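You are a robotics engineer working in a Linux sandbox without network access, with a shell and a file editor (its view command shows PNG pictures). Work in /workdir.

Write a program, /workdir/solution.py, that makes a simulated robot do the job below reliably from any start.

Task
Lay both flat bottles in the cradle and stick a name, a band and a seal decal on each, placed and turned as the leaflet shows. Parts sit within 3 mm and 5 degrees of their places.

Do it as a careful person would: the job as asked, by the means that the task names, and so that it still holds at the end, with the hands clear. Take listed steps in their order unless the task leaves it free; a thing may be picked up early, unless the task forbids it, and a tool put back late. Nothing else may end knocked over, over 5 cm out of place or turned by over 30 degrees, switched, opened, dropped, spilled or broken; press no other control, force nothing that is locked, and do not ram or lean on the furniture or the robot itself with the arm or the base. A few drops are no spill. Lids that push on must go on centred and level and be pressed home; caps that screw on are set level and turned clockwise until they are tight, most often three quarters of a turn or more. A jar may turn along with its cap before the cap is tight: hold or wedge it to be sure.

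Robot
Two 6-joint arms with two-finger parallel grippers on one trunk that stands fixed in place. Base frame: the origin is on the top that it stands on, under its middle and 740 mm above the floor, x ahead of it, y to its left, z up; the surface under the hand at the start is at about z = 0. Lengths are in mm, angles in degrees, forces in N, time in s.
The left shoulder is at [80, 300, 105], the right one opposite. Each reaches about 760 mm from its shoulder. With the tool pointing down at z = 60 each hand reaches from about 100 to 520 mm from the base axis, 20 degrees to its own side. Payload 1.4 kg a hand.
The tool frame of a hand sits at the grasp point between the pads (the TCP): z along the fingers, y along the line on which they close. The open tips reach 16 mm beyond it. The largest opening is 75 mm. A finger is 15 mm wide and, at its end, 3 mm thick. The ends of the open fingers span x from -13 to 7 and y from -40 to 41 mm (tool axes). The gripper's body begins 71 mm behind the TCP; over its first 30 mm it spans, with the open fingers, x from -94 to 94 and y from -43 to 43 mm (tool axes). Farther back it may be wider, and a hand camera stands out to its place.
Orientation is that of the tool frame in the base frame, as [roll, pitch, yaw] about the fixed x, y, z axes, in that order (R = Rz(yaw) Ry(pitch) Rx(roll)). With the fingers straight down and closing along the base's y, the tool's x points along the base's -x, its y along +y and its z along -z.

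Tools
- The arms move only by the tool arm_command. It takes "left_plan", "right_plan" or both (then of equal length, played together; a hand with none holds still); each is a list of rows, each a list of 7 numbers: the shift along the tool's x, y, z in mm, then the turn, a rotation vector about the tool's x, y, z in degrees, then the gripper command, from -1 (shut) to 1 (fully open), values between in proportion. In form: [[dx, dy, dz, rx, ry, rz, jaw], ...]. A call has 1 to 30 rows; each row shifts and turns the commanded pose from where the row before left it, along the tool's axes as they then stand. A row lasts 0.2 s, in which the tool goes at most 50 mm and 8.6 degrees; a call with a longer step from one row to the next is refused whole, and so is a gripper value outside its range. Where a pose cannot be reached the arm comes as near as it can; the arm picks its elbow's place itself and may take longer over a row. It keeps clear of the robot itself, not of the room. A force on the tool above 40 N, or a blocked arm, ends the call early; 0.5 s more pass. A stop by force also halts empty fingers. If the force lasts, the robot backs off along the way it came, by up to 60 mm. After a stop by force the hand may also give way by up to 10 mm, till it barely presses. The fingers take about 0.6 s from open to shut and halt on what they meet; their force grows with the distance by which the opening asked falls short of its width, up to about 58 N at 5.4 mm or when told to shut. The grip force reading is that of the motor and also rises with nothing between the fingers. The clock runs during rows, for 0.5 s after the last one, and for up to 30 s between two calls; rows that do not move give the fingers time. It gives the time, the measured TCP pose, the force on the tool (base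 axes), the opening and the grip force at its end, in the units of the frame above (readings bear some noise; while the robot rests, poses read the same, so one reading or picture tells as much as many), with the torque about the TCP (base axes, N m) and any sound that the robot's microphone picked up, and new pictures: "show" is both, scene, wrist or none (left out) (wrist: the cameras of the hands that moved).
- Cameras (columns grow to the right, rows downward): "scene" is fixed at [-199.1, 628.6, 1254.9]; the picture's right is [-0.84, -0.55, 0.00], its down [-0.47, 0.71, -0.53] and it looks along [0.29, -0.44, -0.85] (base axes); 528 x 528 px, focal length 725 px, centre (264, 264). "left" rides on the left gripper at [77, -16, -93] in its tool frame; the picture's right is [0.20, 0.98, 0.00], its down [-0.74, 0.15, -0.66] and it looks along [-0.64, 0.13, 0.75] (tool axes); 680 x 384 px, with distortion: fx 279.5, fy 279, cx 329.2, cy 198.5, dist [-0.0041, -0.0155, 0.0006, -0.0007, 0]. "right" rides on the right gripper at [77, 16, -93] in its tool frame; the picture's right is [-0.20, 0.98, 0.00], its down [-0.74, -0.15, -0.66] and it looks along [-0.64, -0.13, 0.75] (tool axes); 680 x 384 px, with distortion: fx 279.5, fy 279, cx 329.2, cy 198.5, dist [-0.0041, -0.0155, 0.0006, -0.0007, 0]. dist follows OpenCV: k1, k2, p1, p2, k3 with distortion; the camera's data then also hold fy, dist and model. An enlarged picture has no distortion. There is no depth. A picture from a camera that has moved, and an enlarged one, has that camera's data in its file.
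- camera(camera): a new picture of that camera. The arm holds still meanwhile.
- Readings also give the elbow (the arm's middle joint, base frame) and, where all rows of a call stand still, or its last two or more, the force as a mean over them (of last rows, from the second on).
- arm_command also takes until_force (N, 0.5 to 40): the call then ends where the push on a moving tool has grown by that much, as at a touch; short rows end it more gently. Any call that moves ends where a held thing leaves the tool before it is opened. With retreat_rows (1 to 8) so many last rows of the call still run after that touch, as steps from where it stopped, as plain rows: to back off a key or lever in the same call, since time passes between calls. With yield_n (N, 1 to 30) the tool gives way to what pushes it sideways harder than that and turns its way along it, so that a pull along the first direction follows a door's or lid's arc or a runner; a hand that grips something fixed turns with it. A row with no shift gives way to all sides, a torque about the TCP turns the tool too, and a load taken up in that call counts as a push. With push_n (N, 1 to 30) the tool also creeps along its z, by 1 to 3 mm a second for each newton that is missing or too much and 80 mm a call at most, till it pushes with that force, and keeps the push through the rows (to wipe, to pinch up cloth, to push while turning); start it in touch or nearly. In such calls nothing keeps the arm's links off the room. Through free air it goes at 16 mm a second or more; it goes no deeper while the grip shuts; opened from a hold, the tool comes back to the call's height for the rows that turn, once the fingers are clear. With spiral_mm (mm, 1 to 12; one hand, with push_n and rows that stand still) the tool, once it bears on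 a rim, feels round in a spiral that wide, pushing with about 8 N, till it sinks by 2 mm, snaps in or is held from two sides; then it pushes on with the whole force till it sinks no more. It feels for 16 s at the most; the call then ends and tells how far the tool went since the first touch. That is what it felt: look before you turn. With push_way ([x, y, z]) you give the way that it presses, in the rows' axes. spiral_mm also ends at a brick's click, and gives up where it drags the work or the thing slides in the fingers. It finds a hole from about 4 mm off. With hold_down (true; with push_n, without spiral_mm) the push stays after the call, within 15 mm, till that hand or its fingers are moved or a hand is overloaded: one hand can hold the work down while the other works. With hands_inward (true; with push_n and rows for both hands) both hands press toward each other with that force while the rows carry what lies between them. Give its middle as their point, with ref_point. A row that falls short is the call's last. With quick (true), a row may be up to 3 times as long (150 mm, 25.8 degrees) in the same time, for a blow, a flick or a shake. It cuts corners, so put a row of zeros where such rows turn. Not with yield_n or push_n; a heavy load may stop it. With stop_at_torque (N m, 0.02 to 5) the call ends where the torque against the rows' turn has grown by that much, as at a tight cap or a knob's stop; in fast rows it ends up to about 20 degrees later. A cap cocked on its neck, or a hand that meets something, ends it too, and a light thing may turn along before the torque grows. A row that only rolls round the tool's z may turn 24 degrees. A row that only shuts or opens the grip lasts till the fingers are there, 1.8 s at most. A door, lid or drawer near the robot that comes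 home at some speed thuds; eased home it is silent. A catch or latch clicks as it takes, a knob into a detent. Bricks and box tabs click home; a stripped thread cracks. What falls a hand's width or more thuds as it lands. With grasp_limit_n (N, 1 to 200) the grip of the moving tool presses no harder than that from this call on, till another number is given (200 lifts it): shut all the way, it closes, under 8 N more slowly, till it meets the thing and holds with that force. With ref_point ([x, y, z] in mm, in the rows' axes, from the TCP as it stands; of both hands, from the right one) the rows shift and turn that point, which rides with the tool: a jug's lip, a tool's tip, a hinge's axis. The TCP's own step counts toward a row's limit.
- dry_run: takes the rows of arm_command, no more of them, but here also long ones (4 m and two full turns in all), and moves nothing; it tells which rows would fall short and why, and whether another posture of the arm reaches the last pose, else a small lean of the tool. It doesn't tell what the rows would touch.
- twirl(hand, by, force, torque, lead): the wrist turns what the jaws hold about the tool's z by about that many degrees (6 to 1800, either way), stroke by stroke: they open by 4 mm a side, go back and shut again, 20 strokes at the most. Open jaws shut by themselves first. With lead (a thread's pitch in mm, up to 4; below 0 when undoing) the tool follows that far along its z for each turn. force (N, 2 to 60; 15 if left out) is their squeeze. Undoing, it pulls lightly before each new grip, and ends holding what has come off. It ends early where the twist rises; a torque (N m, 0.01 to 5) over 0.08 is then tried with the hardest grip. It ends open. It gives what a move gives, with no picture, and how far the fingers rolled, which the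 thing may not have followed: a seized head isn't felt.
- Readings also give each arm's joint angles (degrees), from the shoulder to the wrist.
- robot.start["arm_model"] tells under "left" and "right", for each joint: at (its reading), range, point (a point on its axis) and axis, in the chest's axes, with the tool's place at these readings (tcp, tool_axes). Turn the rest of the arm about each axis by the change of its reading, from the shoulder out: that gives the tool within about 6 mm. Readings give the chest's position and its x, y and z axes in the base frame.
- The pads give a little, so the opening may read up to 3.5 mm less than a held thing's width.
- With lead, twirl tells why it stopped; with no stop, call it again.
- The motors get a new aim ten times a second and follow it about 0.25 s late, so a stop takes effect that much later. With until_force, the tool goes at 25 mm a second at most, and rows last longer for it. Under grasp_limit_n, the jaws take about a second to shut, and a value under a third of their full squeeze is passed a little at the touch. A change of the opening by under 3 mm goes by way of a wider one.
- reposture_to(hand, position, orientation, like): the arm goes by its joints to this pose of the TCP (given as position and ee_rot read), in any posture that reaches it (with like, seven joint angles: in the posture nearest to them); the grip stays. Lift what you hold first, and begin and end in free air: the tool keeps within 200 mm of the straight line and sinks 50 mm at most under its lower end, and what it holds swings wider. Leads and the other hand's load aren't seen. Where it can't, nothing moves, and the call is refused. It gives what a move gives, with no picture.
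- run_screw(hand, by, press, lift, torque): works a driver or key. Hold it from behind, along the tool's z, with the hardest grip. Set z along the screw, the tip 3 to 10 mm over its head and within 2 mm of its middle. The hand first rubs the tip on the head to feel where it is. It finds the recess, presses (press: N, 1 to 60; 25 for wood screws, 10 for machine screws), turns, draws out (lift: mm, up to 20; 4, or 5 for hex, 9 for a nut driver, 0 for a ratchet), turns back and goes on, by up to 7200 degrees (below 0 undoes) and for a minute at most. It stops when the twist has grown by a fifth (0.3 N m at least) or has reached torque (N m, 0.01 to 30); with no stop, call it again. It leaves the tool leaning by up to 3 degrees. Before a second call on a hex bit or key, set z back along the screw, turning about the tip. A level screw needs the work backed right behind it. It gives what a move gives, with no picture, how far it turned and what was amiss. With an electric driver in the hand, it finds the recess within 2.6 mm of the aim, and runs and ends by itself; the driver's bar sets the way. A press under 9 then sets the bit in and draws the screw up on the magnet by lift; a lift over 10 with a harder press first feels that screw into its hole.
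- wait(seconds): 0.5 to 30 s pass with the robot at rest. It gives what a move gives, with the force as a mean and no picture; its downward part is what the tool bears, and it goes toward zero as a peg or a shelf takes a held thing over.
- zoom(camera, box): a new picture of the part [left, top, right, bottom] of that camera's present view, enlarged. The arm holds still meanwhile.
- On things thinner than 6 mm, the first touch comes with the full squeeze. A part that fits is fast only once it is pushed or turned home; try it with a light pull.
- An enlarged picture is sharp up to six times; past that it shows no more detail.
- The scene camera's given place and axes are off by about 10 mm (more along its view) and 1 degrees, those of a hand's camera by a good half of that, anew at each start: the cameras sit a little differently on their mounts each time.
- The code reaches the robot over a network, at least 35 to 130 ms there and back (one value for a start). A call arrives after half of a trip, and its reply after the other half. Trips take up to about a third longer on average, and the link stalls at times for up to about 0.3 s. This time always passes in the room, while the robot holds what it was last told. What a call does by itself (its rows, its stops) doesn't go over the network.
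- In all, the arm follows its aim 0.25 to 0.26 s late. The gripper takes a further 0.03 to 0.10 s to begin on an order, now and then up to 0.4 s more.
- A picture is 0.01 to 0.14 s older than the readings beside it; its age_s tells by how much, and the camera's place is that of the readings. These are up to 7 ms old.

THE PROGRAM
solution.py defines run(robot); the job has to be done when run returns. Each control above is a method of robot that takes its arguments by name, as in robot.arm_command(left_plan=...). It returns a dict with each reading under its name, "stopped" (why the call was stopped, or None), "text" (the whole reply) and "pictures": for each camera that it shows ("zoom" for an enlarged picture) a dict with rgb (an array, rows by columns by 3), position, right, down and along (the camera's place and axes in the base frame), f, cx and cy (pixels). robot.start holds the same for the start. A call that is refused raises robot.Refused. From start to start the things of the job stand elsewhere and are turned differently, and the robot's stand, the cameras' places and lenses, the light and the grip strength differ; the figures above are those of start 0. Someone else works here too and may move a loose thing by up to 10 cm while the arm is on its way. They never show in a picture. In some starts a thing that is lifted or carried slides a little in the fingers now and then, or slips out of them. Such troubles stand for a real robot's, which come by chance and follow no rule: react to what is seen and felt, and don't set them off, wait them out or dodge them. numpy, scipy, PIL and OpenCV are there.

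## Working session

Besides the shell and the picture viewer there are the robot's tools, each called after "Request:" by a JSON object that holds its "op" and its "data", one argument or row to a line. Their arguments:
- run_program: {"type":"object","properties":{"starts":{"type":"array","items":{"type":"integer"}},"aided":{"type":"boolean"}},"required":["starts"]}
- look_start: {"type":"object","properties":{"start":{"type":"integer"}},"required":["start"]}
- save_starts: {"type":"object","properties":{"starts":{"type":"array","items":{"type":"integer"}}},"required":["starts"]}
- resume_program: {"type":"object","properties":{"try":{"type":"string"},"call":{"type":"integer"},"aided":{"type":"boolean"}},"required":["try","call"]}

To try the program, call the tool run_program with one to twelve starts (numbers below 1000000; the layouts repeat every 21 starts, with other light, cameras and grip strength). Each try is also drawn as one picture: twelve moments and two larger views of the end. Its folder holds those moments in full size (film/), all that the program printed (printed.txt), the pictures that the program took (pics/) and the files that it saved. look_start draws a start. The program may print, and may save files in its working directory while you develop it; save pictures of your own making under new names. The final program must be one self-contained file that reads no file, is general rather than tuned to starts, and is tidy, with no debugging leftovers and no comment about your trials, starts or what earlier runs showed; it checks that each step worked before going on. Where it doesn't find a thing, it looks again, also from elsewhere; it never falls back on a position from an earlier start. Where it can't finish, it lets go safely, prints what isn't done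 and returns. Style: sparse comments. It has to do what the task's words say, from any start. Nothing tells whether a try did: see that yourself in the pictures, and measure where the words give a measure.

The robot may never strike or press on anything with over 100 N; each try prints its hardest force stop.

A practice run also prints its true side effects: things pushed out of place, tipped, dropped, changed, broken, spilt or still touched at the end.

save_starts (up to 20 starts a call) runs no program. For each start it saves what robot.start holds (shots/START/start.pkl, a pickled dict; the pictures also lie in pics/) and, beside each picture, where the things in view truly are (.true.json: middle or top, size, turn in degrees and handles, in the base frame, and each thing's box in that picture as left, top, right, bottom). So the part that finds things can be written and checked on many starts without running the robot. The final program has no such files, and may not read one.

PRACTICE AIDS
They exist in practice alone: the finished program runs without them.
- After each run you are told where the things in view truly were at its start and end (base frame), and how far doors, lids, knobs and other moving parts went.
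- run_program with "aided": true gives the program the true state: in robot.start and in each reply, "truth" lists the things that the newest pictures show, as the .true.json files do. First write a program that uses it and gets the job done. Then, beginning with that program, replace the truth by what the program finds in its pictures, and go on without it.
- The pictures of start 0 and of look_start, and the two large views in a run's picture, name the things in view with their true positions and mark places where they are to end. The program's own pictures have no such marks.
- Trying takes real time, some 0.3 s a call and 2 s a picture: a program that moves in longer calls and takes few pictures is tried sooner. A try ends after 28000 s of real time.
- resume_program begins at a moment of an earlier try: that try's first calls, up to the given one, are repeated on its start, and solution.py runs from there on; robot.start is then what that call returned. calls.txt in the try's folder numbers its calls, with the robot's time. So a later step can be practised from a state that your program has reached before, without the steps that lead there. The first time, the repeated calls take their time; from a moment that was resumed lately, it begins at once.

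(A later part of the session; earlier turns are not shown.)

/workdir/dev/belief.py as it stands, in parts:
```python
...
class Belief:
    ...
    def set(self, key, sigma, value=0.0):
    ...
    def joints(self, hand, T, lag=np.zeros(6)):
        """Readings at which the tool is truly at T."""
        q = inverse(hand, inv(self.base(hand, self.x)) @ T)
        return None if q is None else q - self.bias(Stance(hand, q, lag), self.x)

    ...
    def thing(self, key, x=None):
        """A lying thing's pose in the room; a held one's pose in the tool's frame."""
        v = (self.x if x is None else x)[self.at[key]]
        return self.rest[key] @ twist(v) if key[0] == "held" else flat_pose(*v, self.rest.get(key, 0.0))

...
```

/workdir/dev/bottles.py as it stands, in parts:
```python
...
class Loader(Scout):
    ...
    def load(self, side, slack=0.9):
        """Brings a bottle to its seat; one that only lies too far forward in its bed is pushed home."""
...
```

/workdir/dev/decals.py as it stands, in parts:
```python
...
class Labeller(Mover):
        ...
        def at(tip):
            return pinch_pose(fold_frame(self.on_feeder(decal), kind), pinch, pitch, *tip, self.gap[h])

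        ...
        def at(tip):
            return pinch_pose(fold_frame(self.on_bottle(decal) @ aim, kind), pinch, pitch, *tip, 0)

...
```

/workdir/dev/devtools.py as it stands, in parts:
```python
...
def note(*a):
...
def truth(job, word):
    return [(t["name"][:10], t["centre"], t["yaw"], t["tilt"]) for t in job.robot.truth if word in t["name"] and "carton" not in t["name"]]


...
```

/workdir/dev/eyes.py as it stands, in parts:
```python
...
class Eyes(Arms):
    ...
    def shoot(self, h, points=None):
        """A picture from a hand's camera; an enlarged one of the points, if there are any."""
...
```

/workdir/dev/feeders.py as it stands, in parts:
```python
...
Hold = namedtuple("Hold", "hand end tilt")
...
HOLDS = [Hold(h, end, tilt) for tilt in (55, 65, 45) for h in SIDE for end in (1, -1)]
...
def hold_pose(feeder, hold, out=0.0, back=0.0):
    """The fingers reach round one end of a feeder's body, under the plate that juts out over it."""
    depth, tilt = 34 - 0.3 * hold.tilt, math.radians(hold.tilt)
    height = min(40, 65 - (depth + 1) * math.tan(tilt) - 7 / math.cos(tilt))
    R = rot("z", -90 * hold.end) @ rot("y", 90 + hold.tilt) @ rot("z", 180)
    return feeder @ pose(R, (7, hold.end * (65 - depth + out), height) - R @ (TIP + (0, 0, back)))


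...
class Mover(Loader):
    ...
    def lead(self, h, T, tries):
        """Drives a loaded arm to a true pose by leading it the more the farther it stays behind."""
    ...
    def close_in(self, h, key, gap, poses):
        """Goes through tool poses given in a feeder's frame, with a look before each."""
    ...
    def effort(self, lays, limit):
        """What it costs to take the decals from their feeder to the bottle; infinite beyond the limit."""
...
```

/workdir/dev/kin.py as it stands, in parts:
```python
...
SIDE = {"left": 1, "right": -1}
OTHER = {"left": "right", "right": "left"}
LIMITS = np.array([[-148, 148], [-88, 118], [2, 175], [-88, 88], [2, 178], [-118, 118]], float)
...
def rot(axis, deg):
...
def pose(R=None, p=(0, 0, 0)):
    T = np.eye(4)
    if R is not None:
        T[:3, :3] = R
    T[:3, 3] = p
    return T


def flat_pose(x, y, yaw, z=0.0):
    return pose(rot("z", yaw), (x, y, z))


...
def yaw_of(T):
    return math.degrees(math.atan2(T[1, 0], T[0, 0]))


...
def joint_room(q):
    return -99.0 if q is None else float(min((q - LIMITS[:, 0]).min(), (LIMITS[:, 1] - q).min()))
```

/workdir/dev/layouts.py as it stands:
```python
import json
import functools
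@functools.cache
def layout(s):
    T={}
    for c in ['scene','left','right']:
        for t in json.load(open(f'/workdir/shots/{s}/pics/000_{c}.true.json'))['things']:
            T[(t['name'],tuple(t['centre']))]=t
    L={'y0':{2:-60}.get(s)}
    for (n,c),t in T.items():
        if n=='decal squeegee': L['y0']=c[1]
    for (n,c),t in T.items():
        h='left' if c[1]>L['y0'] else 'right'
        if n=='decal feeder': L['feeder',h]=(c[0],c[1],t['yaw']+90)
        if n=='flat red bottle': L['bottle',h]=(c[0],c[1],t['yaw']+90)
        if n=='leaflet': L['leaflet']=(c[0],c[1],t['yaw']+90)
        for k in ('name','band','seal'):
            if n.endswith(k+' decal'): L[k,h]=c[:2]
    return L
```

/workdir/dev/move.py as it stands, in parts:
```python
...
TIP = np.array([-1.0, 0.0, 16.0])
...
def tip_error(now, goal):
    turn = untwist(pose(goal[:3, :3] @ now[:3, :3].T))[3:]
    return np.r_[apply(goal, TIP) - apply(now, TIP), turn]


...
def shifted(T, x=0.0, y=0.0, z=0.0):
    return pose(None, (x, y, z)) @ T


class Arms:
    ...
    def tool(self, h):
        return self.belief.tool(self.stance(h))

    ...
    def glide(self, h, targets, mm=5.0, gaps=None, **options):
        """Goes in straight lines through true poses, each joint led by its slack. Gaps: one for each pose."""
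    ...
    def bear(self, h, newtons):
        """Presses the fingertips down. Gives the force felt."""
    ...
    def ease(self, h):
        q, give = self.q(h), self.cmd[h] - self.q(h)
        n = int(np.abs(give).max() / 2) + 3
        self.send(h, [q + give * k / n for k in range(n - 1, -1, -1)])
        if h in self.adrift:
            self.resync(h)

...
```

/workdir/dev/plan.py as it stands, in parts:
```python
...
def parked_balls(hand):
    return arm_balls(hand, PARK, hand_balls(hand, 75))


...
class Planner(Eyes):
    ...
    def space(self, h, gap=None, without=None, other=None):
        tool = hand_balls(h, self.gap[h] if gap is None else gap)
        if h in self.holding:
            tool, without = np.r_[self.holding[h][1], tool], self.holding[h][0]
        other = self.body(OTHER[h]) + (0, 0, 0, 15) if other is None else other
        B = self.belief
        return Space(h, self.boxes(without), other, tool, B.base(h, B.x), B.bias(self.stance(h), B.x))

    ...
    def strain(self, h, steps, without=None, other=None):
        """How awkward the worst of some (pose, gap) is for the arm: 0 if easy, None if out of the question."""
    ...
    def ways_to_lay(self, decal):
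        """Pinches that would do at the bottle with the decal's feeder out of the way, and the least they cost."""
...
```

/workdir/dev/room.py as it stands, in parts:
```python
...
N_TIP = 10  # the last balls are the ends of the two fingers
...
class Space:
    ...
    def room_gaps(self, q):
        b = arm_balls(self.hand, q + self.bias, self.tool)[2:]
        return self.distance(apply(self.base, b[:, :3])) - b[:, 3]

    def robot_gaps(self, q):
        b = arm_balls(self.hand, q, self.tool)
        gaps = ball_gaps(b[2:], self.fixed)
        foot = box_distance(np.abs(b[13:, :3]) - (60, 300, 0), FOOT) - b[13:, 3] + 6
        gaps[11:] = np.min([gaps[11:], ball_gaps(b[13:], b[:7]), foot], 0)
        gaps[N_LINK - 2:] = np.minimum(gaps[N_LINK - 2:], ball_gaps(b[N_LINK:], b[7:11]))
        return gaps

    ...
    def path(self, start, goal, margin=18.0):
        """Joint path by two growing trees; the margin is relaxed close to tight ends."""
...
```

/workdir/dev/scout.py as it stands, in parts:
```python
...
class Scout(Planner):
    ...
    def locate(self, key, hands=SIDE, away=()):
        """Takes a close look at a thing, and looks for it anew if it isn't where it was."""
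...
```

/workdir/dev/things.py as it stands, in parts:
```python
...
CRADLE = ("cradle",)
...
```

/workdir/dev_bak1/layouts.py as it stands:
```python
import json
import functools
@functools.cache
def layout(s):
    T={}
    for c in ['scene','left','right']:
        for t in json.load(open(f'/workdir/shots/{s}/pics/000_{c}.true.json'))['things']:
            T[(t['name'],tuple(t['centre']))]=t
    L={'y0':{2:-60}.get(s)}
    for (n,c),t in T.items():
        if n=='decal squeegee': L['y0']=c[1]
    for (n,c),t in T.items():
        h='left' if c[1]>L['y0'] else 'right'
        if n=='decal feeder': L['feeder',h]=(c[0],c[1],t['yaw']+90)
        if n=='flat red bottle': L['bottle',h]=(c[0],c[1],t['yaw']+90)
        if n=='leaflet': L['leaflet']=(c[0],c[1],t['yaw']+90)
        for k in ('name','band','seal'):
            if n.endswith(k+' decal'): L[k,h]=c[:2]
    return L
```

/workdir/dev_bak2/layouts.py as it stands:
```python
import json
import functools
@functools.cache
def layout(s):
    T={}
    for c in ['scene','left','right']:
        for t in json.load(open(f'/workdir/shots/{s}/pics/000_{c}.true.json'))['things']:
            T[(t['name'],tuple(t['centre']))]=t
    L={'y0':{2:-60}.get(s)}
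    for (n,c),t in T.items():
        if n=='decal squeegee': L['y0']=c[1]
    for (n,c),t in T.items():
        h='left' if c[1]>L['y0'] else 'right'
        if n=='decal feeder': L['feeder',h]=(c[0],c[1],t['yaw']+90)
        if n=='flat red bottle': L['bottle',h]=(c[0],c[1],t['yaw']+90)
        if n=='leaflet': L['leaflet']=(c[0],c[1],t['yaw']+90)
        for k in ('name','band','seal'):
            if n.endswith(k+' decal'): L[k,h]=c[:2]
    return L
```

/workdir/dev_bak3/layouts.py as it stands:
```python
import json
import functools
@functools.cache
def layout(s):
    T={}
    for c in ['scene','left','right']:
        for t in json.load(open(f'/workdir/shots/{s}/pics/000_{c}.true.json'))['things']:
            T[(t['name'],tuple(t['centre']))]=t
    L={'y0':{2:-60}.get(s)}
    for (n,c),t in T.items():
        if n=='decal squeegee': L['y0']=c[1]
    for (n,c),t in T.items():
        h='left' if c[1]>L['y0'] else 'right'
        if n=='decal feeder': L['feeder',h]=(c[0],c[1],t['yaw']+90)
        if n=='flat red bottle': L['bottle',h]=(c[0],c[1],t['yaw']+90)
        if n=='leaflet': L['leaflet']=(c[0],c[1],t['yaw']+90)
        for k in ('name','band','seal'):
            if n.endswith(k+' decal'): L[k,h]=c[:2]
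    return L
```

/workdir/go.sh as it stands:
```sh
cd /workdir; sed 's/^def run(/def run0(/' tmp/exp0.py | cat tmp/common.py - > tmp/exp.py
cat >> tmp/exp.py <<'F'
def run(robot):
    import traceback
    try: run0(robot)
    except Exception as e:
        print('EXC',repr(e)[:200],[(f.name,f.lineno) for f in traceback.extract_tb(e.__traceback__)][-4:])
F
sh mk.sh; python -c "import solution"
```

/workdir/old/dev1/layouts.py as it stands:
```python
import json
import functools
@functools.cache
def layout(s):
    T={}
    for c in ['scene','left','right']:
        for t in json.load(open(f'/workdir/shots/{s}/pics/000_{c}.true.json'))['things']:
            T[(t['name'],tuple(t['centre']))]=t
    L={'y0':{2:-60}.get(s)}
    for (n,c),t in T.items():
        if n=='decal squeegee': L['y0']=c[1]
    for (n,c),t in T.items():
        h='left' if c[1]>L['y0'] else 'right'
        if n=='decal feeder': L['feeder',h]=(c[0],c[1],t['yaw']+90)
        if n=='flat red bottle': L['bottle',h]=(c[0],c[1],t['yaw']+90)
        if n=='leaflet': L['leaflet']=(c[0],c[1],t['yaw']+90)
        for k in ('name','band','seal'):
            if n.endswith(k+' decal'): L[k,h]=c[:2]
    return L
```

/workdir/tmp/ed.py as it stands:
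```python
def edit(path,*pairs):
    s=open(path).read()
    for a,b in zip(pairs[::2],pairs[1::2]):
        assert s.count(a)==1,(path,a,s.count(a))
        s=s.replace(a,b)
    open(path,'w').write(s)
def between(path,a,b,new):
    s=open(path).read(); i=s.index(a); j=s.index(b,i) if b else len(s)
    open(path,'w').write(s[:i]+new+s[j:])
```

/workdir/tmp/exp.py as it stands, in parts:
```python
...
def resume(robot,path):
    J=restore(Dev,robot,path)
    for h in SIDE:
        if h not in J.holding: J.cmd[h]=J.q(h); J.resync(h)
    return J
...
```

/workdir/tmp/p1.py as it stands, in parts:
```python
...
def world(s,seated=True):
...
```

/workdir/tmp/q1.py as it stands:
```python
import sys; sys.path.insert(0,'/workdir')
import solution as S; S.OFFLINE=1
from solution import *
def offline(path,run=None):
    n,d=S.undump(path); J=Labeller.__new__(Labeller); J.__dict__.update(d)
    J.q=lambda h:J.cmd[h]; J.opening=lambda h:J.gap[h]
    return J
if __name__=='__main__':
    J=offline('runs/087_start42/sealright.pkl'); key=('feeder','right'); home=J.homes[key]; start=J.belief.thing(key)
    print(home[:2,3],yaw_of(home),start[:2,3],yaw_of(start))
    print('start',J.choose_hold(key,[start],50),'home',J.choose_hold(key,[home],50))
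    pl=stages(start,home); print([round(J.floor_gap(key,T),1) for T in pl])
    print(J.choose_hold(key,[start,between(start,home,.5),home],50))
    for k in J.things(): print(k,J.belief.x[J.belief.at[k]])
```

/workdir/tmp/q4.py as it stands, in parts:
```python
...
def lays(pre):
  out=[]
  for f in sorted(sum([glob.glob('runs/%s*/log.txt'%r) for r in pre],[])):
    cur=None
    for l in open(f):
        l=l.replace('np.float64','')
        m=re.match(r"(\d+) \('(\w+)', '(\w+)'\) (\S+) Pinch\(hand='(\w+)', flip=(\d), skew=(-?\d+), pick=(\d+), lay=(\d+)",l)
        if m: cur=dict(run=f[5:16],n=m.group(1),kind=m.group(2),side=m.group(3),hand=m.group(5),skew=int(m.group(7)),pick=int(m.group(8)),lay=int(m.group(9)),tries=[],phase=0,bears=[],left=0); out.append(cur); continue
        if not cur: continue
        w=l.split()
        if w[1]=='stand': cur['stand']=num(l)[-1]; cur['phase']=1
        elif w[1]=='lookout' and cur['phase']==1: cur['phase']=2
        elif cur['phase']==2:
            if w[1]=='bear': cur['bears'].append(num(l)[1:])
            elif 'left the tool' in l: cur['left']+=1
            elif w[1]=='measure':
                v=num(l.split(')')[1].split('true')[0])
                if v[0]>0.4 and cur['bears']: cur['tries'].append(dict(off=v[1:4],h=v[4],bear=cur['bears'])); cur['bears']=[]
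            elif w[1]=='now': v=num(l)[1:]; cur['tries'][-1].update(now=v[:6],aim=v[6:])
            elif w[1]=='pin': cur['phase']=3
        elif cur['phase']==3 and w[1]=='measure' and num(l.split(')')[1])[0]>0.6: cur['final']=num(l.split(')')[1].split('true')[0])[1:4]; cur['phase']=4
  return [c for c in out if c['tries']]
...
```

View /workdir/tmp/a.png

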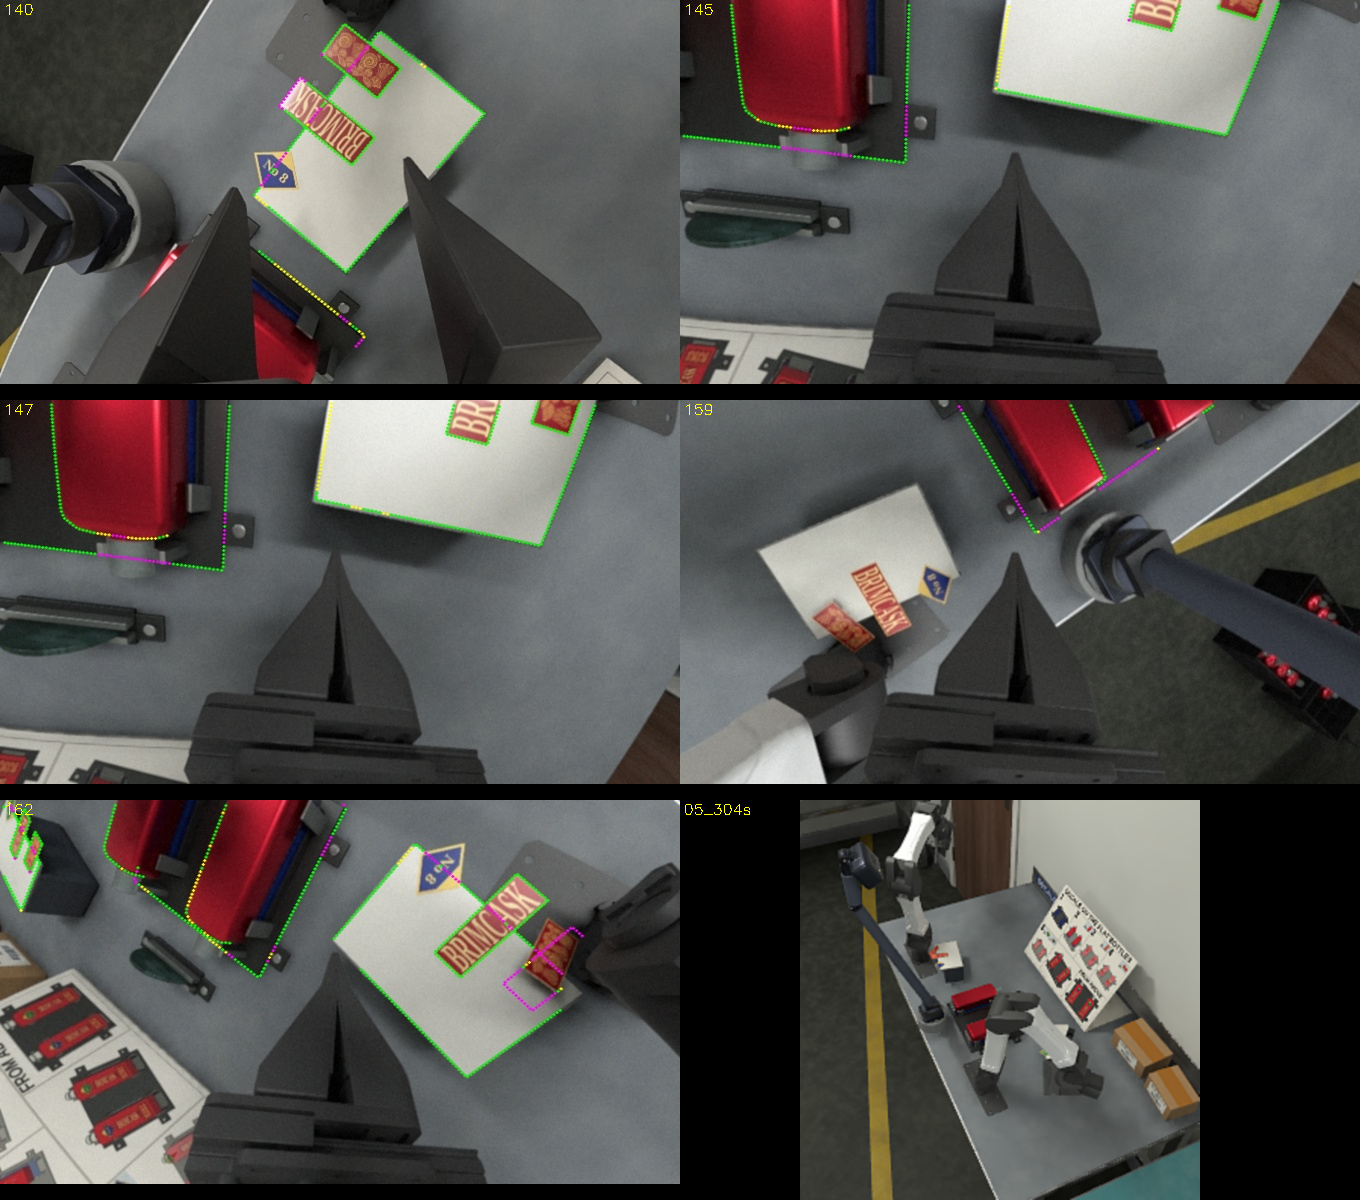

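```bash
cd /workdir && cat tmp/q2.py tmp/p1.py; python - <<'E'
import sys; sys.path.insert(0,'dev')
from layouts import layout
for s in range(20):
    try:
        L=layout(s); print(s,L['y0'],[(h[0],*map(round,L.get(('feeder',h),()))) for h in ('left','right')],[(h[0],*map(round,L.get(('bottle',h),()))) for h in ('left','right')])
    except Exception as e: print(s,e)
E
grep -l "nudge" runs/*/log.txt | while read f; do echo $f; grep "nudge\|slid " $f | sed 's/np.float64//g; s/\[(.*//' | cut -c1-140; done | tail -70
```

```text
import sys; sys.path.insert(0,'tmp')
import p1; from p1 import *
G['note']=lambda *a:None
for s in map(int,sys.argv[1:]):
    E=world(s); out=''; t=time.time()
    for side in SIDE:
        key=('feeder',side); lays={d:E.ways_to_lay(d) for d,(f,_) in E.slots.items() if f==side}
        e=E.effort(lays,300); out+=f' | {side[0]} {E.belief.x[E.belief.at[key]].round().astype(int)} e={e:.0f}'
        if E.choose_hold(key,[E.belief.thing(key)],4)[1]:
            hold,goal=E.better_place(key,lays,min(e-30,250))
            if hold:
                near=E.choose_hold(key,[shifted(goal,x,y) for x in (-10,10) for y in (-10,10)],50)[0]
                E.belief.x[E.belief.at[key]]=(*goal[:2,3],yaw_of(goal))
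                out+=f' -> {E.belief.x[E.belief.at[key]].round().astype(int)} e={E.effort(lays,300):.0f} near={near:.0f}'
        else: out+=' nohold'
    for kind in DECALS:
        for side in SIDE:
            d=(kind,side); c,p=E.choose_pinch(d,E.ways_to_lay(d)); del E.slots[d]
            out+=f' {p.hand[0].upper()}{p.pick}' if p else ' --'
    print(f'{s:2d}',out,round(time.time()-t),flush=True)
import sys; sys.path.insert(0,'dev')
from load import load; G=load('kin','room','cam','edge','things','prints','belief','move','eyes','plan','scout','bottles','feeders','devtools'); globals().update(G)
from layouts import layout
import pickle,time
def world(s,seated=True):
    L=layout(s)
    class R: start=pickle.load(open(f'shots/{s}/start.pkl','rb'))
    E=Mover(R); B=E.belief
    B.set(CRADLE,(1,1,1),(165,L['y0'],0))
    for h in SIDE:
        B.set(('feeder',h),(1,1,1),L['feeder',h])
        B.set(('bottle',h),(1,1,1),(168,L['y0']+68*SIDE[h],0) if seated else L['bottle',h]); B.rest['bottle',h]=26 if seated else 0
    E.leaflet=flat_pose(*L['leaflet'])@flat_pose(-96,0,0)
    return E
if __name__=='__main__':
  for s in map(int,sys.argv[1:]):
    E=world(s); out=''; t=time.time()
    for kind in DECALS:
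        for side in SIDE:
            d=(kind,side); o=E.choose_pinch(d,E.on_feeder(d),E.on_bottle(d)); del E.slots[d]
            out+=f'{kind[0]}{side[0]}:'+(f'{o[0][1].hand[0].upper()}{o[0][1].flip} {o[0][1].skew:+3d} {o[0][1].pick}/{o[0][1].lay} c{o[0][0]:2.0f} n{len(o):<2d}' if o else '-------------------- ')+'| '
    print(f'{s:2d}',out,round(time.time()-t),flush=True)
0 -60.0 [('l', 294, 105, 30), ('r', 244, -303, -13)] [('l', 265, 335, 30), ('r', 325, -428, 0)]
1 -10.0 [('l', 289, 160, 37), ('r', 318, -244, -14)] [('l', 241, 342, 28), ('r', 241, -416, 33)]
2 -60 [('l', 191, 183, -37), ('r', 256, -303, 14)] [('l', 293, 352, 13), ('r', 167, -470, 16)]
3 -60.0 [('l', 174, 163, 9), ('r', 291, -209, -24)] [('l', 280, 294, -8), ('r', 299, -386, -13)]
4 -60.0 [('l', 229, 176, -4), ('r', 299, -232, -7)] [('l', 314, 345, 12), ('r', 270, -455, 19)]
5 -10.0 [('l', 296, 174, 6), ('r', 211, -250, 3)] [('l', 250, 411, -12), ('r', 214, -400, 14)]
6 40.0 [('l', 297, 266, -16), ('r', 253, -196, 5)] [('l', 137, 461, 14), ('r', 302, -356, 15)]
7 -60.0 [('l', 140, 148, 35), ('r', 264, -287, 37)] [('l', 345, 309, 31), ('r', 247, -464, 29)]
8 40.0 [('l', 277, 193, 11), ('r', 156, -208, 1)] [('l', 241, 347, 25), ('r', 356, -270, 26)]
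9 -60.0 [('l', 158, 181, -2), ('r', 302, -307, -17)] [('l', 248, 301, 2), ('r', 318, -441, -2)]
10 -60.0 [('l', 233, 173, -18), ('r', 293, -227, -7)] [('l', 255, 325, -1), ('r', 272, -406, -16)]
11 40.0 [('l', 289, 286, 17), ('r', 194, -183, -9)] [('l', 135, 467, -3), ('r', 297, -353, 33)]
12 -60.0 [('l', 305, 176, 18), ('r', 313, -222, 9)] [('l', 271, 341, 22), ('r', 115, -485, 11)]
13 40.0 [('l', 271, 241, 32), ('r', 323, -128, -12)] [('l', 129, 470, -16), ('r', 279, -267, 7)]
14 40.0 [('l', 334, 247, -1), ('r', 237, -196, -13)] [('l', 120, 464, -19), ('r', 324, -354, -2)]
15 -60.0 [('l', 177, 184, 30), ('r', 326, -224, -5)] [('l', 211, 353, -25), ('r', 288, -381, -30)]
16 40.0 [('l', 256, 288, -17), ('r', 228, -195, -36)] [('l', 250, 444, -10), ('r', 329, -350, -12)]
17 -60.0 [('l', 307, 181, 4), ('r', 283, -224, -16)] [('l', 248, 346, 17), ('r', 232, -425, -29)]
18 40.0 [('l', 281, 190, 11), ('r', 260, -208, 22)] [('l', 279, 387, 43), ('r', 243, -385, 18)]
19 40.0 [('l', 300, 204, 30), ('r', 188, -151, 28)] [('l', 229, 364, 8), ('r', 302, -304, -4)]
212 nudge right [  7. -65.] 29 17.753310494090826 [ 167.59 -157.44] 19.971973240870373
runs/075_start11/log.txt
181 slid Hold(hand='left', end=1, tilt=55) [24.12 17.88] [307.47 283.67  -1.47] 
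183 nudge right [ 26. -65.] 23.751258379610405 -3.1419871749972756 [ 194.22 -169.46] 0.17814187349455235
202 slid Push(hand='right', spot=7) [0.42 0.05] [ 185.31 -183.06   -9.56] 
202 nudge right [ 26. -65.] 23.293395918435607 -3.5448770700250094 [ 193.81 -169.52] 0.1320621140737695
220 slid Push(hand='right', spot=7) [0.22 0.05] [ 185.46 -182.9    -9.52] 
220 nudge left [-12.  65.] 23 -3.898049924217929 [ 176.97 -196.45] 0.1787498430274259
245 slid Push(hand='left', spot=2) [9.7  7.35] [ 179.71 -190.72   -2.16] 
245 nudge right [ 26. -65.] 29 9.822436825880914 [ 186.4 -176.2] 7.533572675390925
265 slid Push(hand='right', spot=7) [0.44 0.04] [ 179.37 -190.44   -2.2 ] 
265 nudge right [  7. -65.] 24.825748240745938 9.426037365541362 [ 186.3  -176.03] 3.7584023575209704
285 slid Push(hand='right', spot=5) [21.83  7.01] [ 182.26 -168.81    4.81] 
323 slid Hold(hand='right', end=-1, tilt=55) [132.92  40.74] [ 312.6  -194.9   -35.93] 
882 slid Hold(hand='left', end=1, tilt=55) [25.26 19.24] [283.18 290.64  17.78] 
915 slid Hold(hand='right', end=-1, tilt=55) [121.23  35.51] [ 191.88 -184.68   -0.42] 
runs/075_start3/log.txt
135 nudge left [ 39.5 -50. ] 21 -23.898066740330187 [153.5  166.12] 1.8816841438362721
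154 slid Push(hand='left', spot=0) [21.75 15.57] [146.96 161.5   -6.83] 
154 nudge left [ 39.5 -50. ] 23 -5.259713512204158 [131.53 157.37] -19.644942777233805
174 slid Push(hand='left', spot=0) [29.14 17.6 ] [125.65 181.37 -24.44] 
174 nudge left [ 7. 65.] 27 2.3099697921792313 [123.47 149.5 ] -36.357594955572225
196 slid Push(hand='left', spot=4) [36.53 11.09] [107.18 149.85 -35.53] 
196 nudge right [ 39.5 -50. ] 23 18.75262648349647 [ 99.73 164.01] -42.37801346119526
223 slid Push(hand='right', spot=0) [20.75 14.47] [ 93.04 165.03 -50.  ] 
223 nudge left [26. 65.] 29 19.204272750353894 [ 85.68 150.84] -59.69608871482549
246 slid Push(hand='left', spot=6) [1.44 0.22] [ 92.46 163.72 -49.78] 
246 nudge left [26. 65.] 29 19.17202042392023 [ 85.15 149.5 ] -59.4717762128254
264 slid Push(hand='left', spot=6) [0.27 0.01] [ 92.63 163.92 -49.77] 
264 nudge left [26. 65.] 29 18.935871264357516 [ 85.32 149.7 ] -59.46486598324577
282 slid Push(hand='left', spot=6) [0.47 0.09] [ 92.25 164.21 -49.86] 
282 nudge left [ 7. 65.] 28.789656889044892 19.049311012580574 [ 85.15 149.87] -55.82028876260611
301 slid Push(hand='left', spot=4) [21.31  8.59] [ 74.65 152.2  -58.45] 
344 slid Hold(hand='left', end=1, tilt=65) [199.1   22.49] [273.75 152.12 -35.96] 
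374 slid Hold(hand='right', end=-1, tilt=55) [37.34 11.26] [ 308.4  -236.49  -36.06] 
978 slid Hold(hand='left', end=1, tilt=65) [94.06 34.97] [180.32 155.58  -1.14] 
1007 slid Hold(hand='right', end=-1, tilt=55) [39.57 11.3 ] [ 279.02 -209.36  -24.85] 
runs/101_start66/log.txt
142 nudge left [ 39.5 -50. ] 19 -23.923912595097747 [140.13 149.01] -16.878487104760623
164 slid Push(hand='left', spot=0) [29.13 23.14] [140.01 163.41 -14.39] 
164 nudge left [ 7. 65.] 22.510709900360666 3.915449839924733 [142.54 147.62] -20.355030836231567
190 slid Push(hand='left', spot=4) [23.02  7.96] [138.64 140.43 -22.35] 
231 slid Hold(hand='left', end=1, tilt=55) [156.79   2.84] [286.67 192.1  -25.19] 
260 slid Hold(hand='right', end=-1, tilt=55) [34.03 10.36] [ 305.99 -234.77  -35.08] 
800 slid Hold(hand='left', end=1, tilt=55) [104.85  18.49] [185.87 163.62  -6.82] 
830 slid Hold(hand='right', end=-1, tilt=55) [39.92 10.48] [ 277.88 -206.76  -24.88] 
runs/101_start71/log.txt
172 slid Hold(hand='left', end=1, tilt=55) [52.39 24.58] [287.26 245.11 -13.26] 
174 nudge right [  7. -65.] 21.582510971708018 -2.921828527932554 [ 174.31 -178.86] 13.55983080637351
199 slid Push(hand='right', spot=5) [44.13 11.67] [ 160.55 -165.08   13.31] 
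199 nudge left [-12.  65.] 24.675195275842086 15.255632374547446 [ 169.58 -195.76] 21.559136929317884
224 slid Push(hand='left', spot=2) [41.46 12.3 ] [ 167.56 -205.95   25.62] 
263 slid Hold(hand='right', end=-1, tilt=65) [151.63  59.9 ] [ 310.94 -255.28  -34.28] 
838 slid Hold(hand='left', end=1, tilt=55) [41.87 24.68] [281.9  203.13  11.42] 
876 slid Hold(hand='right', end=-1, tilt=45) [128.5   39.27] [ 191.96 -206.67    5.04] 
901 slid Hold(hand='right', end=-1, tilt=45) [9.32 5.94] [ 188.01 -198.23   10.98] 
927 slid Hold(hand='right', end=-1, tilt=45) [2.46 1.46] [ 186.99 -200.46    9.52] 
952 slid Hold(hand='right', end=-1, tilt=45) [1.11 0.17] [ 185.88 -200.39    9.36] 
runs/101_start72/log.txt
140 nudge left [ 39.5 -50. ] -9.075868372759018 -16.185007924367348 [130.02 175.64] -12.416526151245622
162 slid Push(hand='left', spot=0) [28.76  8.97] [125.11 202.62  -8.57] 
196 slid Hold(hand='right', end=-1, tilt=55) [87.6  20.28] [ 319.39 -212.83  -35.02] 
675 slid Hold(hand='right', end=-1, tilt=55) [90.51 20.55] [ 305.91 -301.91  -14.45] 
runs/101_start74/log.txt
221 slid Hold(hand='left', end=1, tilt=55) [24.97 18.49] [307.59 284.62  -1.82] 
223 nudge right [  7. -65.] 23 -2.033815445275742 [ 194.78 -169.32] -3.424324385449083
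245 slid Push(hand='right', spot=5) [23.42  8.36] [ 194.72 -160.98   -1.02] 
281 slid Hold(hand='right', end=-1, tilt=65) [143.38  33.76] [ 329.38 -210.23  -34.78] 
870 slid Hold(hand='left', end=1, tilt=55) [25.14 19.76] [283.7  291.26  17.93] 
914 slid Hold(hand='right', end=-1, tilt=65) [135.13  33.67] [ 196.56 -185.84   -1.2 ] 
```

```bash
cd /workdir && python - <<'E'
import sys; sys.path.insert(0,'tmp')
from ed import *
edit('tmp/p1.py',"B.set(('feeder',h),(1,1,1),L['feeder',h])","T=flat_pose(*L['feeder',h])@flat_pose(-7,0,0); B.set(('feeder',h),(1,1,1),(*T[:2,3],yaw_of(T)))")
E
cat > tmp/q5.py <<'E'
import sys; sys.path.insert(0,'tmp')
import p1; from p1 import *
G['note']=lambda *a:None
for s in map(int,sys.argv[1:]):
    out=''
    for side in SIDE:
        key=('feeder',side); E=world(s)
        if E.belief.thing(key)[0,3]>235: continue
        lays={d:E.ways_to_lay(d) for d,(f,_) in E.slots.items() if f==side}
        e=E.effort(lays,300); out+=f' | {side[0]} {E.belief.x[E.belief.at[key]].round().astype(int)} e={e:.0f}'
        for seated in (True,False):
            E=world(s,seated); T=E.belief.thing(key); out+='\n     seated' if seated else '\n     empty '
            for hold in HOLDS:
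                st=E.strain(hold.hand,[(hold_pose(T,hold,*off),75) for off in ((0,0),(10,40))],key)
                if st is not None: out+=f' {hold.hand[0]}{hold.end:+d}/{hold.tilt}:{st:.0f}'
    print(f'{s:2d}',out,flush=True)
E
python tmp/q5.py 2 3 4 5 7 8 9 10 11 14 15 16 19
```

```text
 2  | l [185 187 -37] e=inf
     seated l+1/55:0 l+1/65:0 l+1/45:7
     empty  l+1/65:9 l-1/65:10
 3  | l [167 162   9] e=inf
     seated
     empty 
 4  | l [222 176  -4] e=inf
     seated l+1/55:0 l+1/65:0 l+1/45:0
     empty  l+1/65:10 l-1/65:10
 5  | r [ 204 -250    3] e=inf
     seated r-1/55:0 r-1/65:0 r-1/45:2
     empty  r-1/65:10
 7  | l [134 144  35] e=153
     seated
     empty 
 8  | r [ 149 -208    1] e=inf
     seated
     empty 
 9  | l [151 181  -2] e=inf
     seated
     empty 
10  | l [226 175 -18] e=inf
     seated l+1/55:0 l+1/65:0 l+1/45:0
     empty  l+1/65:10
11  | r [ 187 -182   -9] e=inf
     seated
     empty  r+1/65:10
14  | r [ 230 -194  -13] e=inf
     seated r-1/55:0 r-1/65:0 r-1/45:0
     empty  r-1/65:10
15  | l [171 180  30] e=106
     seated
     empty 
16  | r [ 222 -191  -36] e=42
     seated
     empty  l+1/55:11 l+1/65:11
19  | r [ 182 -154   28] e=inf
     seated r-1/55:0 r-1/65:0 r-1/45:0
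     empty  r-1/65:9
```

```bash
cd /workdir && cat > tmp/q6.py <<'E'
import sys; sys.path.insert(0,'tmp')
import p1; from p1 import *
G['note']=lambda *a:None
for s,side in ((3,'left'),(9,'left'),(8,'right'),(11,'right')):
    key=('feeder',side)
    for seated in (True,False):
        E=world(s,seated); T=E.belief.thing(key); print(s,seated,E.belief.x[E.belief.at[key]].round())
        for h in SIDE:
          for end in (1,-1):
            out=''
            for tilt in (45,55,65,72):
                P=hold_pose(T,Hold(h,end,tilt)); q=E.belief.joints(h,P)
                if q is None: out+=' | none'; continue
                sp=E.space(h,75,key,parked_balls(OTHER[h])); g=sp.robot_gaps(q); r=sp.room_gaps(q)[:-N_TIP]
                out+=f' | j{joint_room(q):.0f}({np.argmin(np.minimum(q-LIMITS[:,0],LIMITS[:,1]-q))}) room{r.min():.0f}({r.argmin()+2}) rob{g.min():.0f}({g.argmin()+2})'
            print('  ',h[0],end,out)
E
python tmp/q6.py
```

```text
3 True [167. 162.   9.]
   l 1  | j15(2) room26(37) rob-12(36) | j15(2) room37(37) rob-10(36) | j16(2) room43(45) rob-9(24) | j15(2) room35(45) rob-8(36)
   l -1  | j-5(3) room-27(21) rob57(35) | j4(3) room-21(36) rob72(35) | j14(3) room-15(36) rob82(35) | j23(3) room-17(36) rob84(35)
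   r 1  | none | none | none | none
   r -1  | j-33(5) room-28(21) rob93(39) | j-31(5) room-22(37) rob95(39) | j-30(5) room-15(37) rob96(39) | j-31(5) room-17(37) rob95(39)
3 False [167. 162.   9.]
   l 1  | j15(2) room-8(37) rob-12(36) | j15(2) room3(37) rob-10(36) | j16(2) room10(37) rob-9(24) | j15(2) room4(45) rob-8(36)
   l -1  | j-5(3) room-12(36) rob57(35) | j4(3) room-5(36) rob72(35) | j14(3) room1(36) rob82(35) | j23(3) room-2(38) rob84(35)
   r 1  | none | none | none | none
   r -1  | j-33(5) room-12(20) rob93(39) | j-31(5) room-6(36) rob95(39) | j-30(5) room1(36) rob96(39) | j-31(5) room-1(38) rob95(39)
9 True [151. 181.  -2.]
   l 1  | j22(3) room26(37) rob-9(42) | j21(2) room37(37) rob-10(40) | j20(2) room43(45) rob-9(40) | j18(2) room35(45) rob-4(40)
   l -1  | j-0(3) room-28(21) rob51(37) | j8(3) room-21(36) rob54(37) | j17(3) room-15(36) rob57(37) | j25(3) room-15(36) rob58(37)
   r 1  | none | none | none | none
   r -1  | j-50(5) room-28(21) rob52(37) | j-49(5) room-22(36) rob56(37) | j-49(5) room-15(37) rob58(37) | j-49(5) room-16(36) rob59(37)
9 False [151. 181.  -2.]
   l 1  | j22(3) room-7(37) rob-9(42) | j21(2) room4(37) rob-10(40) | j20(2) room9(45) rob-9(40) | j18(2) room1(45) rob-4(40)
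   l -1  | j-0(3) room-16(36) rob51(37) | j8(3) room-6(36) rob54(37) | j17(3) room1(36) rob57(37) | j25(3) room-2(36) rob58(37)
   r 1  | none | none | none | none
   r -1  | j-50(5) room-16(36) rob52(37) | j-49(5) room-6(36) rob56(37) | j-49(5) room1(36) rob58(37) | j-49(5) room-1(36) rob59(37)
8 True [ 149. -208.    1.]
   l 1  | j-51(5) room-27(21) rob45(56) | j-50(5) room-14(37) rob46(56) | j-49(5) room-11(37) rob48(56) | j-49(5) room-8(37) rob49(56)
   l -1  | none | none | none | none
   r 1  | j3(3) room-28(21) rob47(56) | j11(3) room-15(21) rob49(56) | j19(3) room-11(37) rob51(35) | j27(3) room-8(37) rob46(35)
   r -1  | j19(3) room26(36) rob-18(43) | j21(3) room38(36) rob-18(43) | j22(2) room44(44) rob-16(43) | j19(2) room35(44) rob-10(43)
8 False [ 149. -208.    1.]
   l 1  | j-51(5) room-16(37) rob45(56) | j-50(5) room-4(37) rob46(56) | j-49(5) room3(37) rob48(56) | j-49(5) room1(37) rob49(56)
   l -1  | none | none | none | none
   r 1  | j3(3) room-16(37) rob47(56) | j11(3) room-6(37) rob49(56) | j19(3) room1(37) rob51(35) | j27(3) room-2(37) rob46(35)
   r -1  | j19(3) room26(36) rob-18(43) | j21(3) room38(36) rob-18(43) | j22(2) room44(44) rob-16(43) | j19(2) room35(44) rob-10(43)
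11 True [ 187. -182.   -9.]
   l 1  | j-32(5) room-27(21) rob99(56) | j-30(5) room-21(36) rob101(56) | j-29(5) room-14(36) rob103(56) | j-29(5) room-16(38) rob104(56)
   l -1  | none | none | none | none
   r 1  | j-3(3) room-27(20) rob60(35) | j5(3) room-21(36) rob73(35) | j15(3) room-15(36) rob81(35) | j24(3) room-17(36) rob83(35)
   r -1  | j21(2) room26(36) rob6(41) | j20(2) room37(36) rob5(41) | j20(2) room43(44) rob6(39) | j18(2) room35(44) rob9(39)
11 False [ 187. -182.   -9.]
   l 1  | j-32(5) room-11(20) rob99(56) | j-30(5) room3(20) rob101(56) | j-29(5) room11(39) rob103(56) | j-29(5) room7(39) rob104(56)
   l -1  | none | none | none | none
   r 1  | j-3(3) room-11(20) rob60(35) | j5(3) room2(20) rob73(35) | j15(3) room10(39) rob81(35) | j24(3) room6(39) rob83(35)
   r -1  | j21(2) room15(36) rob6(41) | j20(2) room17(36) rob5(41) | j20(2) room23(36) rob6(39) | j18(2) room23(36) rob9(39)
```

```bash
cd /workdir && ls old tmp | tr '\n' ' '; grep -h "lead" runs/101_start72/log.txt | sed -n 8,30p | cut -c1-150; grep -o '"name": "decal feeder"[^}]*' shots/9/pics/000_scene.true.json | head -2; python -c "
import json
for t in json.load(open('shots/9/pics/000_scene.true.json'))['things']:
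    if 'feeder' in t['name']: print(t)"
```

```text
old: decals_046.py decals_054.py dev1 plan_046.py plan_054.py  tmp: 008_start11_fit.pkl a.png b.png b1.py b2.py b3.py bench.py bottles.pkl bs.py bs2.py common.py crop.py d1.py d2.py d3.py d4.py d5.py d6.py e1.py e2.py ed.py exp.py exp0.py exp_pinch.py f1.py flip.py fr.py fr2.py fr3.py fr4.py fr5.py g.py geo.py geo2.py grid.py k.py keep_base.pkl keep_foot.pkl keep_hands.pkl kf.pkl kf.py kf2.py km.py ko.py l.sh lf.py m0.png m1.png m2.png m3.png mc.py mc1.txt mc2.txt mont.py o1.txt o2.txt okbad.pkl ov.py p1.py p2.py p3.py p4.py p5.py p6.py pj.py pr.py pr2.py pr3.py q1.py q2.py q3.py q4.py q5.py q6.py replay.py rp.sh s.sh s1.py s2.py sd.py sd2.py shares.py t1.py t1.txt t2.py t2.txt t3.py t4.py t5.py up.py v.sh variant vp.py vpf.py w.sh whole.py 175    lead [ 1.  17.   3.  -0.   0.  -3.6] [ 0.3 -0.8  0.3 -0.8 -0.8  0.4] [-0.4, -3.6, -0.5]
176    lead [ 2.9 16.1  2.3  4.3  1.1 -2.2] [ 1.7 -0.3  1.8 -0.7 -4.2  2.4] [-2.8, -12.4, 5.4]
177    lead [ 3.  26.2  3.4  3.9 -0.3 -3.5] [ 2.5  0.7  2.2  0.  -7.4  2.7] [-8.4, -15.1, 9.3]
178    lead [-3.5  5.3  2.9  1.6  0.7 -0.2] [ 2.5  0.4  1.4  1.3 -8.3  1.2] [-5.9, -15.1, 4.3]
179    lead [-2.7 18.3  2.5  1.5  0.6 -3.8] [ 2.4  0.2  1.8  2.4 -9.1  1.2] [-5.0, -14.3, 2.9]
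180    lead [-3.2  1.4  2.3  0.4  0.8 -0.5] [ 2.2 -0.5  1.2  3.6 -9.  -0.3] [-3.5, -13.3, -0.9]
181    lead [-1.7 14.8  2.2  0.4  0.8 -3.6] [ 2.  -0.7  1.   4.9 -8.9 -0.2] [-0.7, -9.4, -3.8]
182    lead [ 0.9  0.6  2.1  0.5  0.6 -1.3] [ 2.1 -1.3  1.   5.1 -9.  -1.1] [-1.8, -12.9, -3.5]
182    lead [ 2.  14.3  2.1  0.5  0.6 -4.9] [ 2.1 -1.3  1.   5.1 -9.  -1.1] [-1.8, -12.9, -3.5]
183    lead [ 6.5 -3.2  2.1  0.5  0.7 -3.1] [ 2.1 -1.1  0.8  4.2 -9.  -2.6] [1.0, -11.9, -2.0]
184    lead [ 8.5  9.5  1.9  0.5  0.2 -5.6] [ 1.8 -0.5 -0.   3.5 -9.2 -0.2] [-2.3, -7.8, -5.8]
185    lead [ 8.2 -2.5  2.1  1.1  0.5 -4.2] [ 2.  -1.1  0.4  1.5 -9.4 -1.3] [-3.0, -11.4, -2.5]
186    lead [ 8.7 -4.3  2.2  1.   0.4 -3.1] [ 1.7 -0.5 -0.2  0.3 -9.7  1.6] [-5.8, -9.7, -3.3]
187    lead [ 8.6 -4.4  1.9  0.7  0.2 -2.5] [ 1.5  0.2 -0.8 -0.9 -9.9  4.4] [-8.2, -6.6, -1.4]
188    lead [ 6.8 -6.5  0.5 -1.1 -1.1 -0.8] [ 0.9  0.4 -1.3 -2.3 -9.2  4.5] [-9.7, -5.4, -1.7]
656    lead [  0.7 -19.7   3.   -0.    0.    3.4] [ 0.1 -0.   0.4 -0.5  0.3 -0. ] [-4.5, -2.1, 2.4]
657    lead [  1.  -13.7   2.4  -1.5  -0.7   0.7] [-1.8  0.2 -1.3  0.9  1.2  1.5] [2.9, 9.5, -5.5]
658    lead [  3.8 -19.4   3.3  -0.2  -0.    2.1] [-2.1 -0.2 -1.9  1.2  1.4  2.5] [3.2, 8.8, -8.6]
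659    lead [ 5.9 -4.7  2.1 -1.5 -2.3  1.5] [-2.   0.1 -1.8  0.3  1.6  3.1] [0.6, 9.5, -2.7]
660    lead [  6.1 -17.3   2.7  -0.9  -1.8   3.9] [-1.5 -0.2 -2.2 -0.8  1.4  2.7] [0.9, 7.8, -9.0]
661    lead [ 5.6 -5.7  1.9 -1.3 -2.3  1.6] [-1.7  0.2 -2.  -1.3  1.5  3.4] [1.0, 10.7, -6.0]
662    lead [  4.9 -17.5   2.8  -0.4  -1.6   3.6] [-1.6 -0.1 -2.4 -1.9  1.   2.9] [0.6, 9.6, -7.4]
663    lead [ 3.9 -7.6  2.3 -1.4 -1.9  1.3] [-2.2  0.1 -2.1 -1.8  1.4  2.8] [0.7, 11.3, -5.2]
"name": "decal feeder", "centre": [302.0, -307.0, 38.0], "size": [132.0, 81.0, 75.0], "yaw": -107.0, "tilt": 0, "foot_top_z": [0.0, 75.0], "box": [321, 179, 394, 237]
"name": "decal feeder", "centre": [158.0, 181.0, 38.0], "size": [132.0, 81.0, 75.0], "yaw": -92.0, "tilt": 0, "foot_top_z": [0.0, 75.0], "box": [188, 322, 266, 397]
{'name': 'decal feeder', 'centre': [302.0, -307.0, 38.0], 'size': [132.0, 81.0, 75.0], 'yaw': -107.0, 'tilt': 0, 'foot_top_z': [0.0, 75.0], 'box': [321, 179, 394, 237]}
{'name': 'decal feeder', 'centre': [158.0, 181.0, 38.0], 'size': [132.0, 81.0, 75.0], 'yaw': -92.0, 'tilt': 0, 'foot_top_z': [0.0, 75.0], 'box': [188, 322, 266, 397]}
```

```bash
cd /workdir && python - <<'E'
import sys; sys.path.insert(0,'tmp')
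from ed import *
edit('tmp/p1.py',"@flat_pose(-7,0,0)","@flat_pose(1,0,0)")
E
python - <<'E'
import sys; sys.path.insert(0,'tmp')
from q1 import *
import glob
for r in sorted(glob.glob('runs/101_*/bottles.pkl')):
    J=offline(r); B=J.belief
    print(r[9:16],B.x[B.at[CRADLE]].round(1),*[B.x[B.at[h,'base']].round(1) for h in SIDE],*[B.x[B.at[h,'joint']].round(1) for h in SIDE])
E
cat > tmp/exp0.py <<'E'
def run(robot):
    J=resume(robot,'/workdir/runs/101_start72/bottles.pkl'); key=('feeder','left'); h='left'
    J.locate(key); F=J.belief.thing(key); note('feeder',J.belief.x[J.belief.at[key]])
    opts=[]
    for flip in (0,180):
        R=rot('z',flip)@rot('y',180); P=pose(R,(8,0,75)-R@TIP)
        note(flip,J.strain(h,[(shifted(F@P,z=3),75)],key),J.belief.joints(h,F@P))
        if J.strain(h,[(shifted(F@P,z=3),75)],key) is not None: opts.append(P)
    P=opts[0]
    J.close_in(h,key,75,[shifted(P,z=35),shifted(P,z=6)])
    F=J.belief.thing(key); J.glide(h,[shifted(F@P,z=-0.5)],2)
    J.bear(h,25); T=J.tool(h)
    for k in range(1,6):
        J.lead(h,shifted(T,y=-8*k),2)
        v=J.shoot(h); note('true',truth(J,'feeder'))
        print(k,tip_error(T,J.tool(h)).round(1),J.reply[h+'_ft_force'],[t[1:] for t in truth(J,'feeder')])
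    J.ease(h); J.glide(h,[shifted(J.tool(h),z=30)],4); J.shoot(h)
E
sh go.sh
```

```text
start63 [164.5 -54.7   1.1] [ 4.7 -0.2 -0.7 -0.1 -1.4  0.4] [ 0.7  0.9  1.2 -0.  -1.   0.2] [-0.7  0.7  0.5  1.5  0.6 -1.5] [ 0.3 -0.   0.6 -2.2 -1.7  1.6]
start64 [161.8  -7.4   1.7] [ 1.3 -1.2 -2.9  0.  -1.4  0.5] [-0.8  1.8 -2.6  0.  -0.5  0.7] [-1.   0.1  0.2  2.  -0.4 -2.9] [ 1.2 -0.6 -0.3 -1.4  1.2  1.9]
start66 [157.6 -60.5  -0.5] [-0.3 -0.5 -1.5  0.1 -1.3 -0.1] [ 1.4  1.4 -1.2  0.  -1.3 -0.2] [ 0.1 -0.1  0.4 -0.2 -0.9 -1.6] [-0.3  0.4  0.2  1.6 -0.1 -0.5]
start67 [167.1 -54.7   0.7] [ 2.7  4.1 -2.4 -0.1 -1.8  0.2] [-1.1 -3.5  0.3 -0.3 -1.4  0.1] [-0.4  0.2  0.5 -0.1  0.6  2.9] [ 0.2 -0.   0.3 -2.9 -2.5  4.1]
start70 [158.9 -59.2  -0.3] [ 0.9  1.6 -0.3 -0.1 -1.  -0.1] [ 0.5 -0.7 -2.   0.1 -1.1  0. ] [ 0.2 -0.1  0.3  0.2  0.2  1.7] [ 0.1 -0.3  0.1  0.8  1.   5.4]
start71 [169.2  39.2   0.8] [ 1.3 -3.1 -3.   0.  -0.7  0.3] [-1.8  3.  -2.1  0.2 -1.2  0.4] [-0.5 -0.3 -0.2  0.   0.2 -0.3] [ 0.7 -0.1 -0.3 -2.6  2.  -1.5]
start72 [161.2 -57.7   2.2] [ 2.6 -0.7 -4.9 -0.  -1.4  0.7] [-2.5 -0.9  0.4  0.4 -0.9  0.9] [-1.4  0.1  0.   4.2  0.   1.4] [ 1.6 -0.4  0.1 -2.3  1.1  1.9]
start74 [157.6  40.3  -0.2] [-1.6  0.7 -1.2  0.  -1.5 -0.1] [ 1.  -0.4  0.1 -0.1 -0.6 -0.2] [0.2 0.6 0.1 0.1 0.  1.3] [-0.4 -0.5  0.8  1.4 -0.7  1.1]
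start75 [160.4 -63.4  -0.9] [-0.2 -1.1 -1.   0.  -1.2 -0.2] [-0.5  1.7 -0.7  0.2 -1.2 -0.2] [ 0.3  0.   0.4 -1.  -1.3  0.2] [-0.4 -0.1  0.6  0.6  0.6 -3. ]
start78 [182.  -64.6  -1.1] [ 1.   1.9 -0.6 -0.4 -1.3 -0.2] [-2.2 -2.2 -1.7  0.  -0.6 -0.4] [ 0.2  0.6 -0.5 -5.3 -1.9  0.8] [-0.7 -0.5 -0.3 -3.5  0.5  3.2]
start80 [176.4 -55.5   2. ] [ 4.1 -1.  -1.7  0.2 -1.1  0.7] [-1.9  0.9  0.6  0.7 -0.5  0.8] [-1.1  0.3  0.3  0.5  1.   0.2] [ 1.5 -0.2 -0.3 -5.3  0.5  1.8]
```

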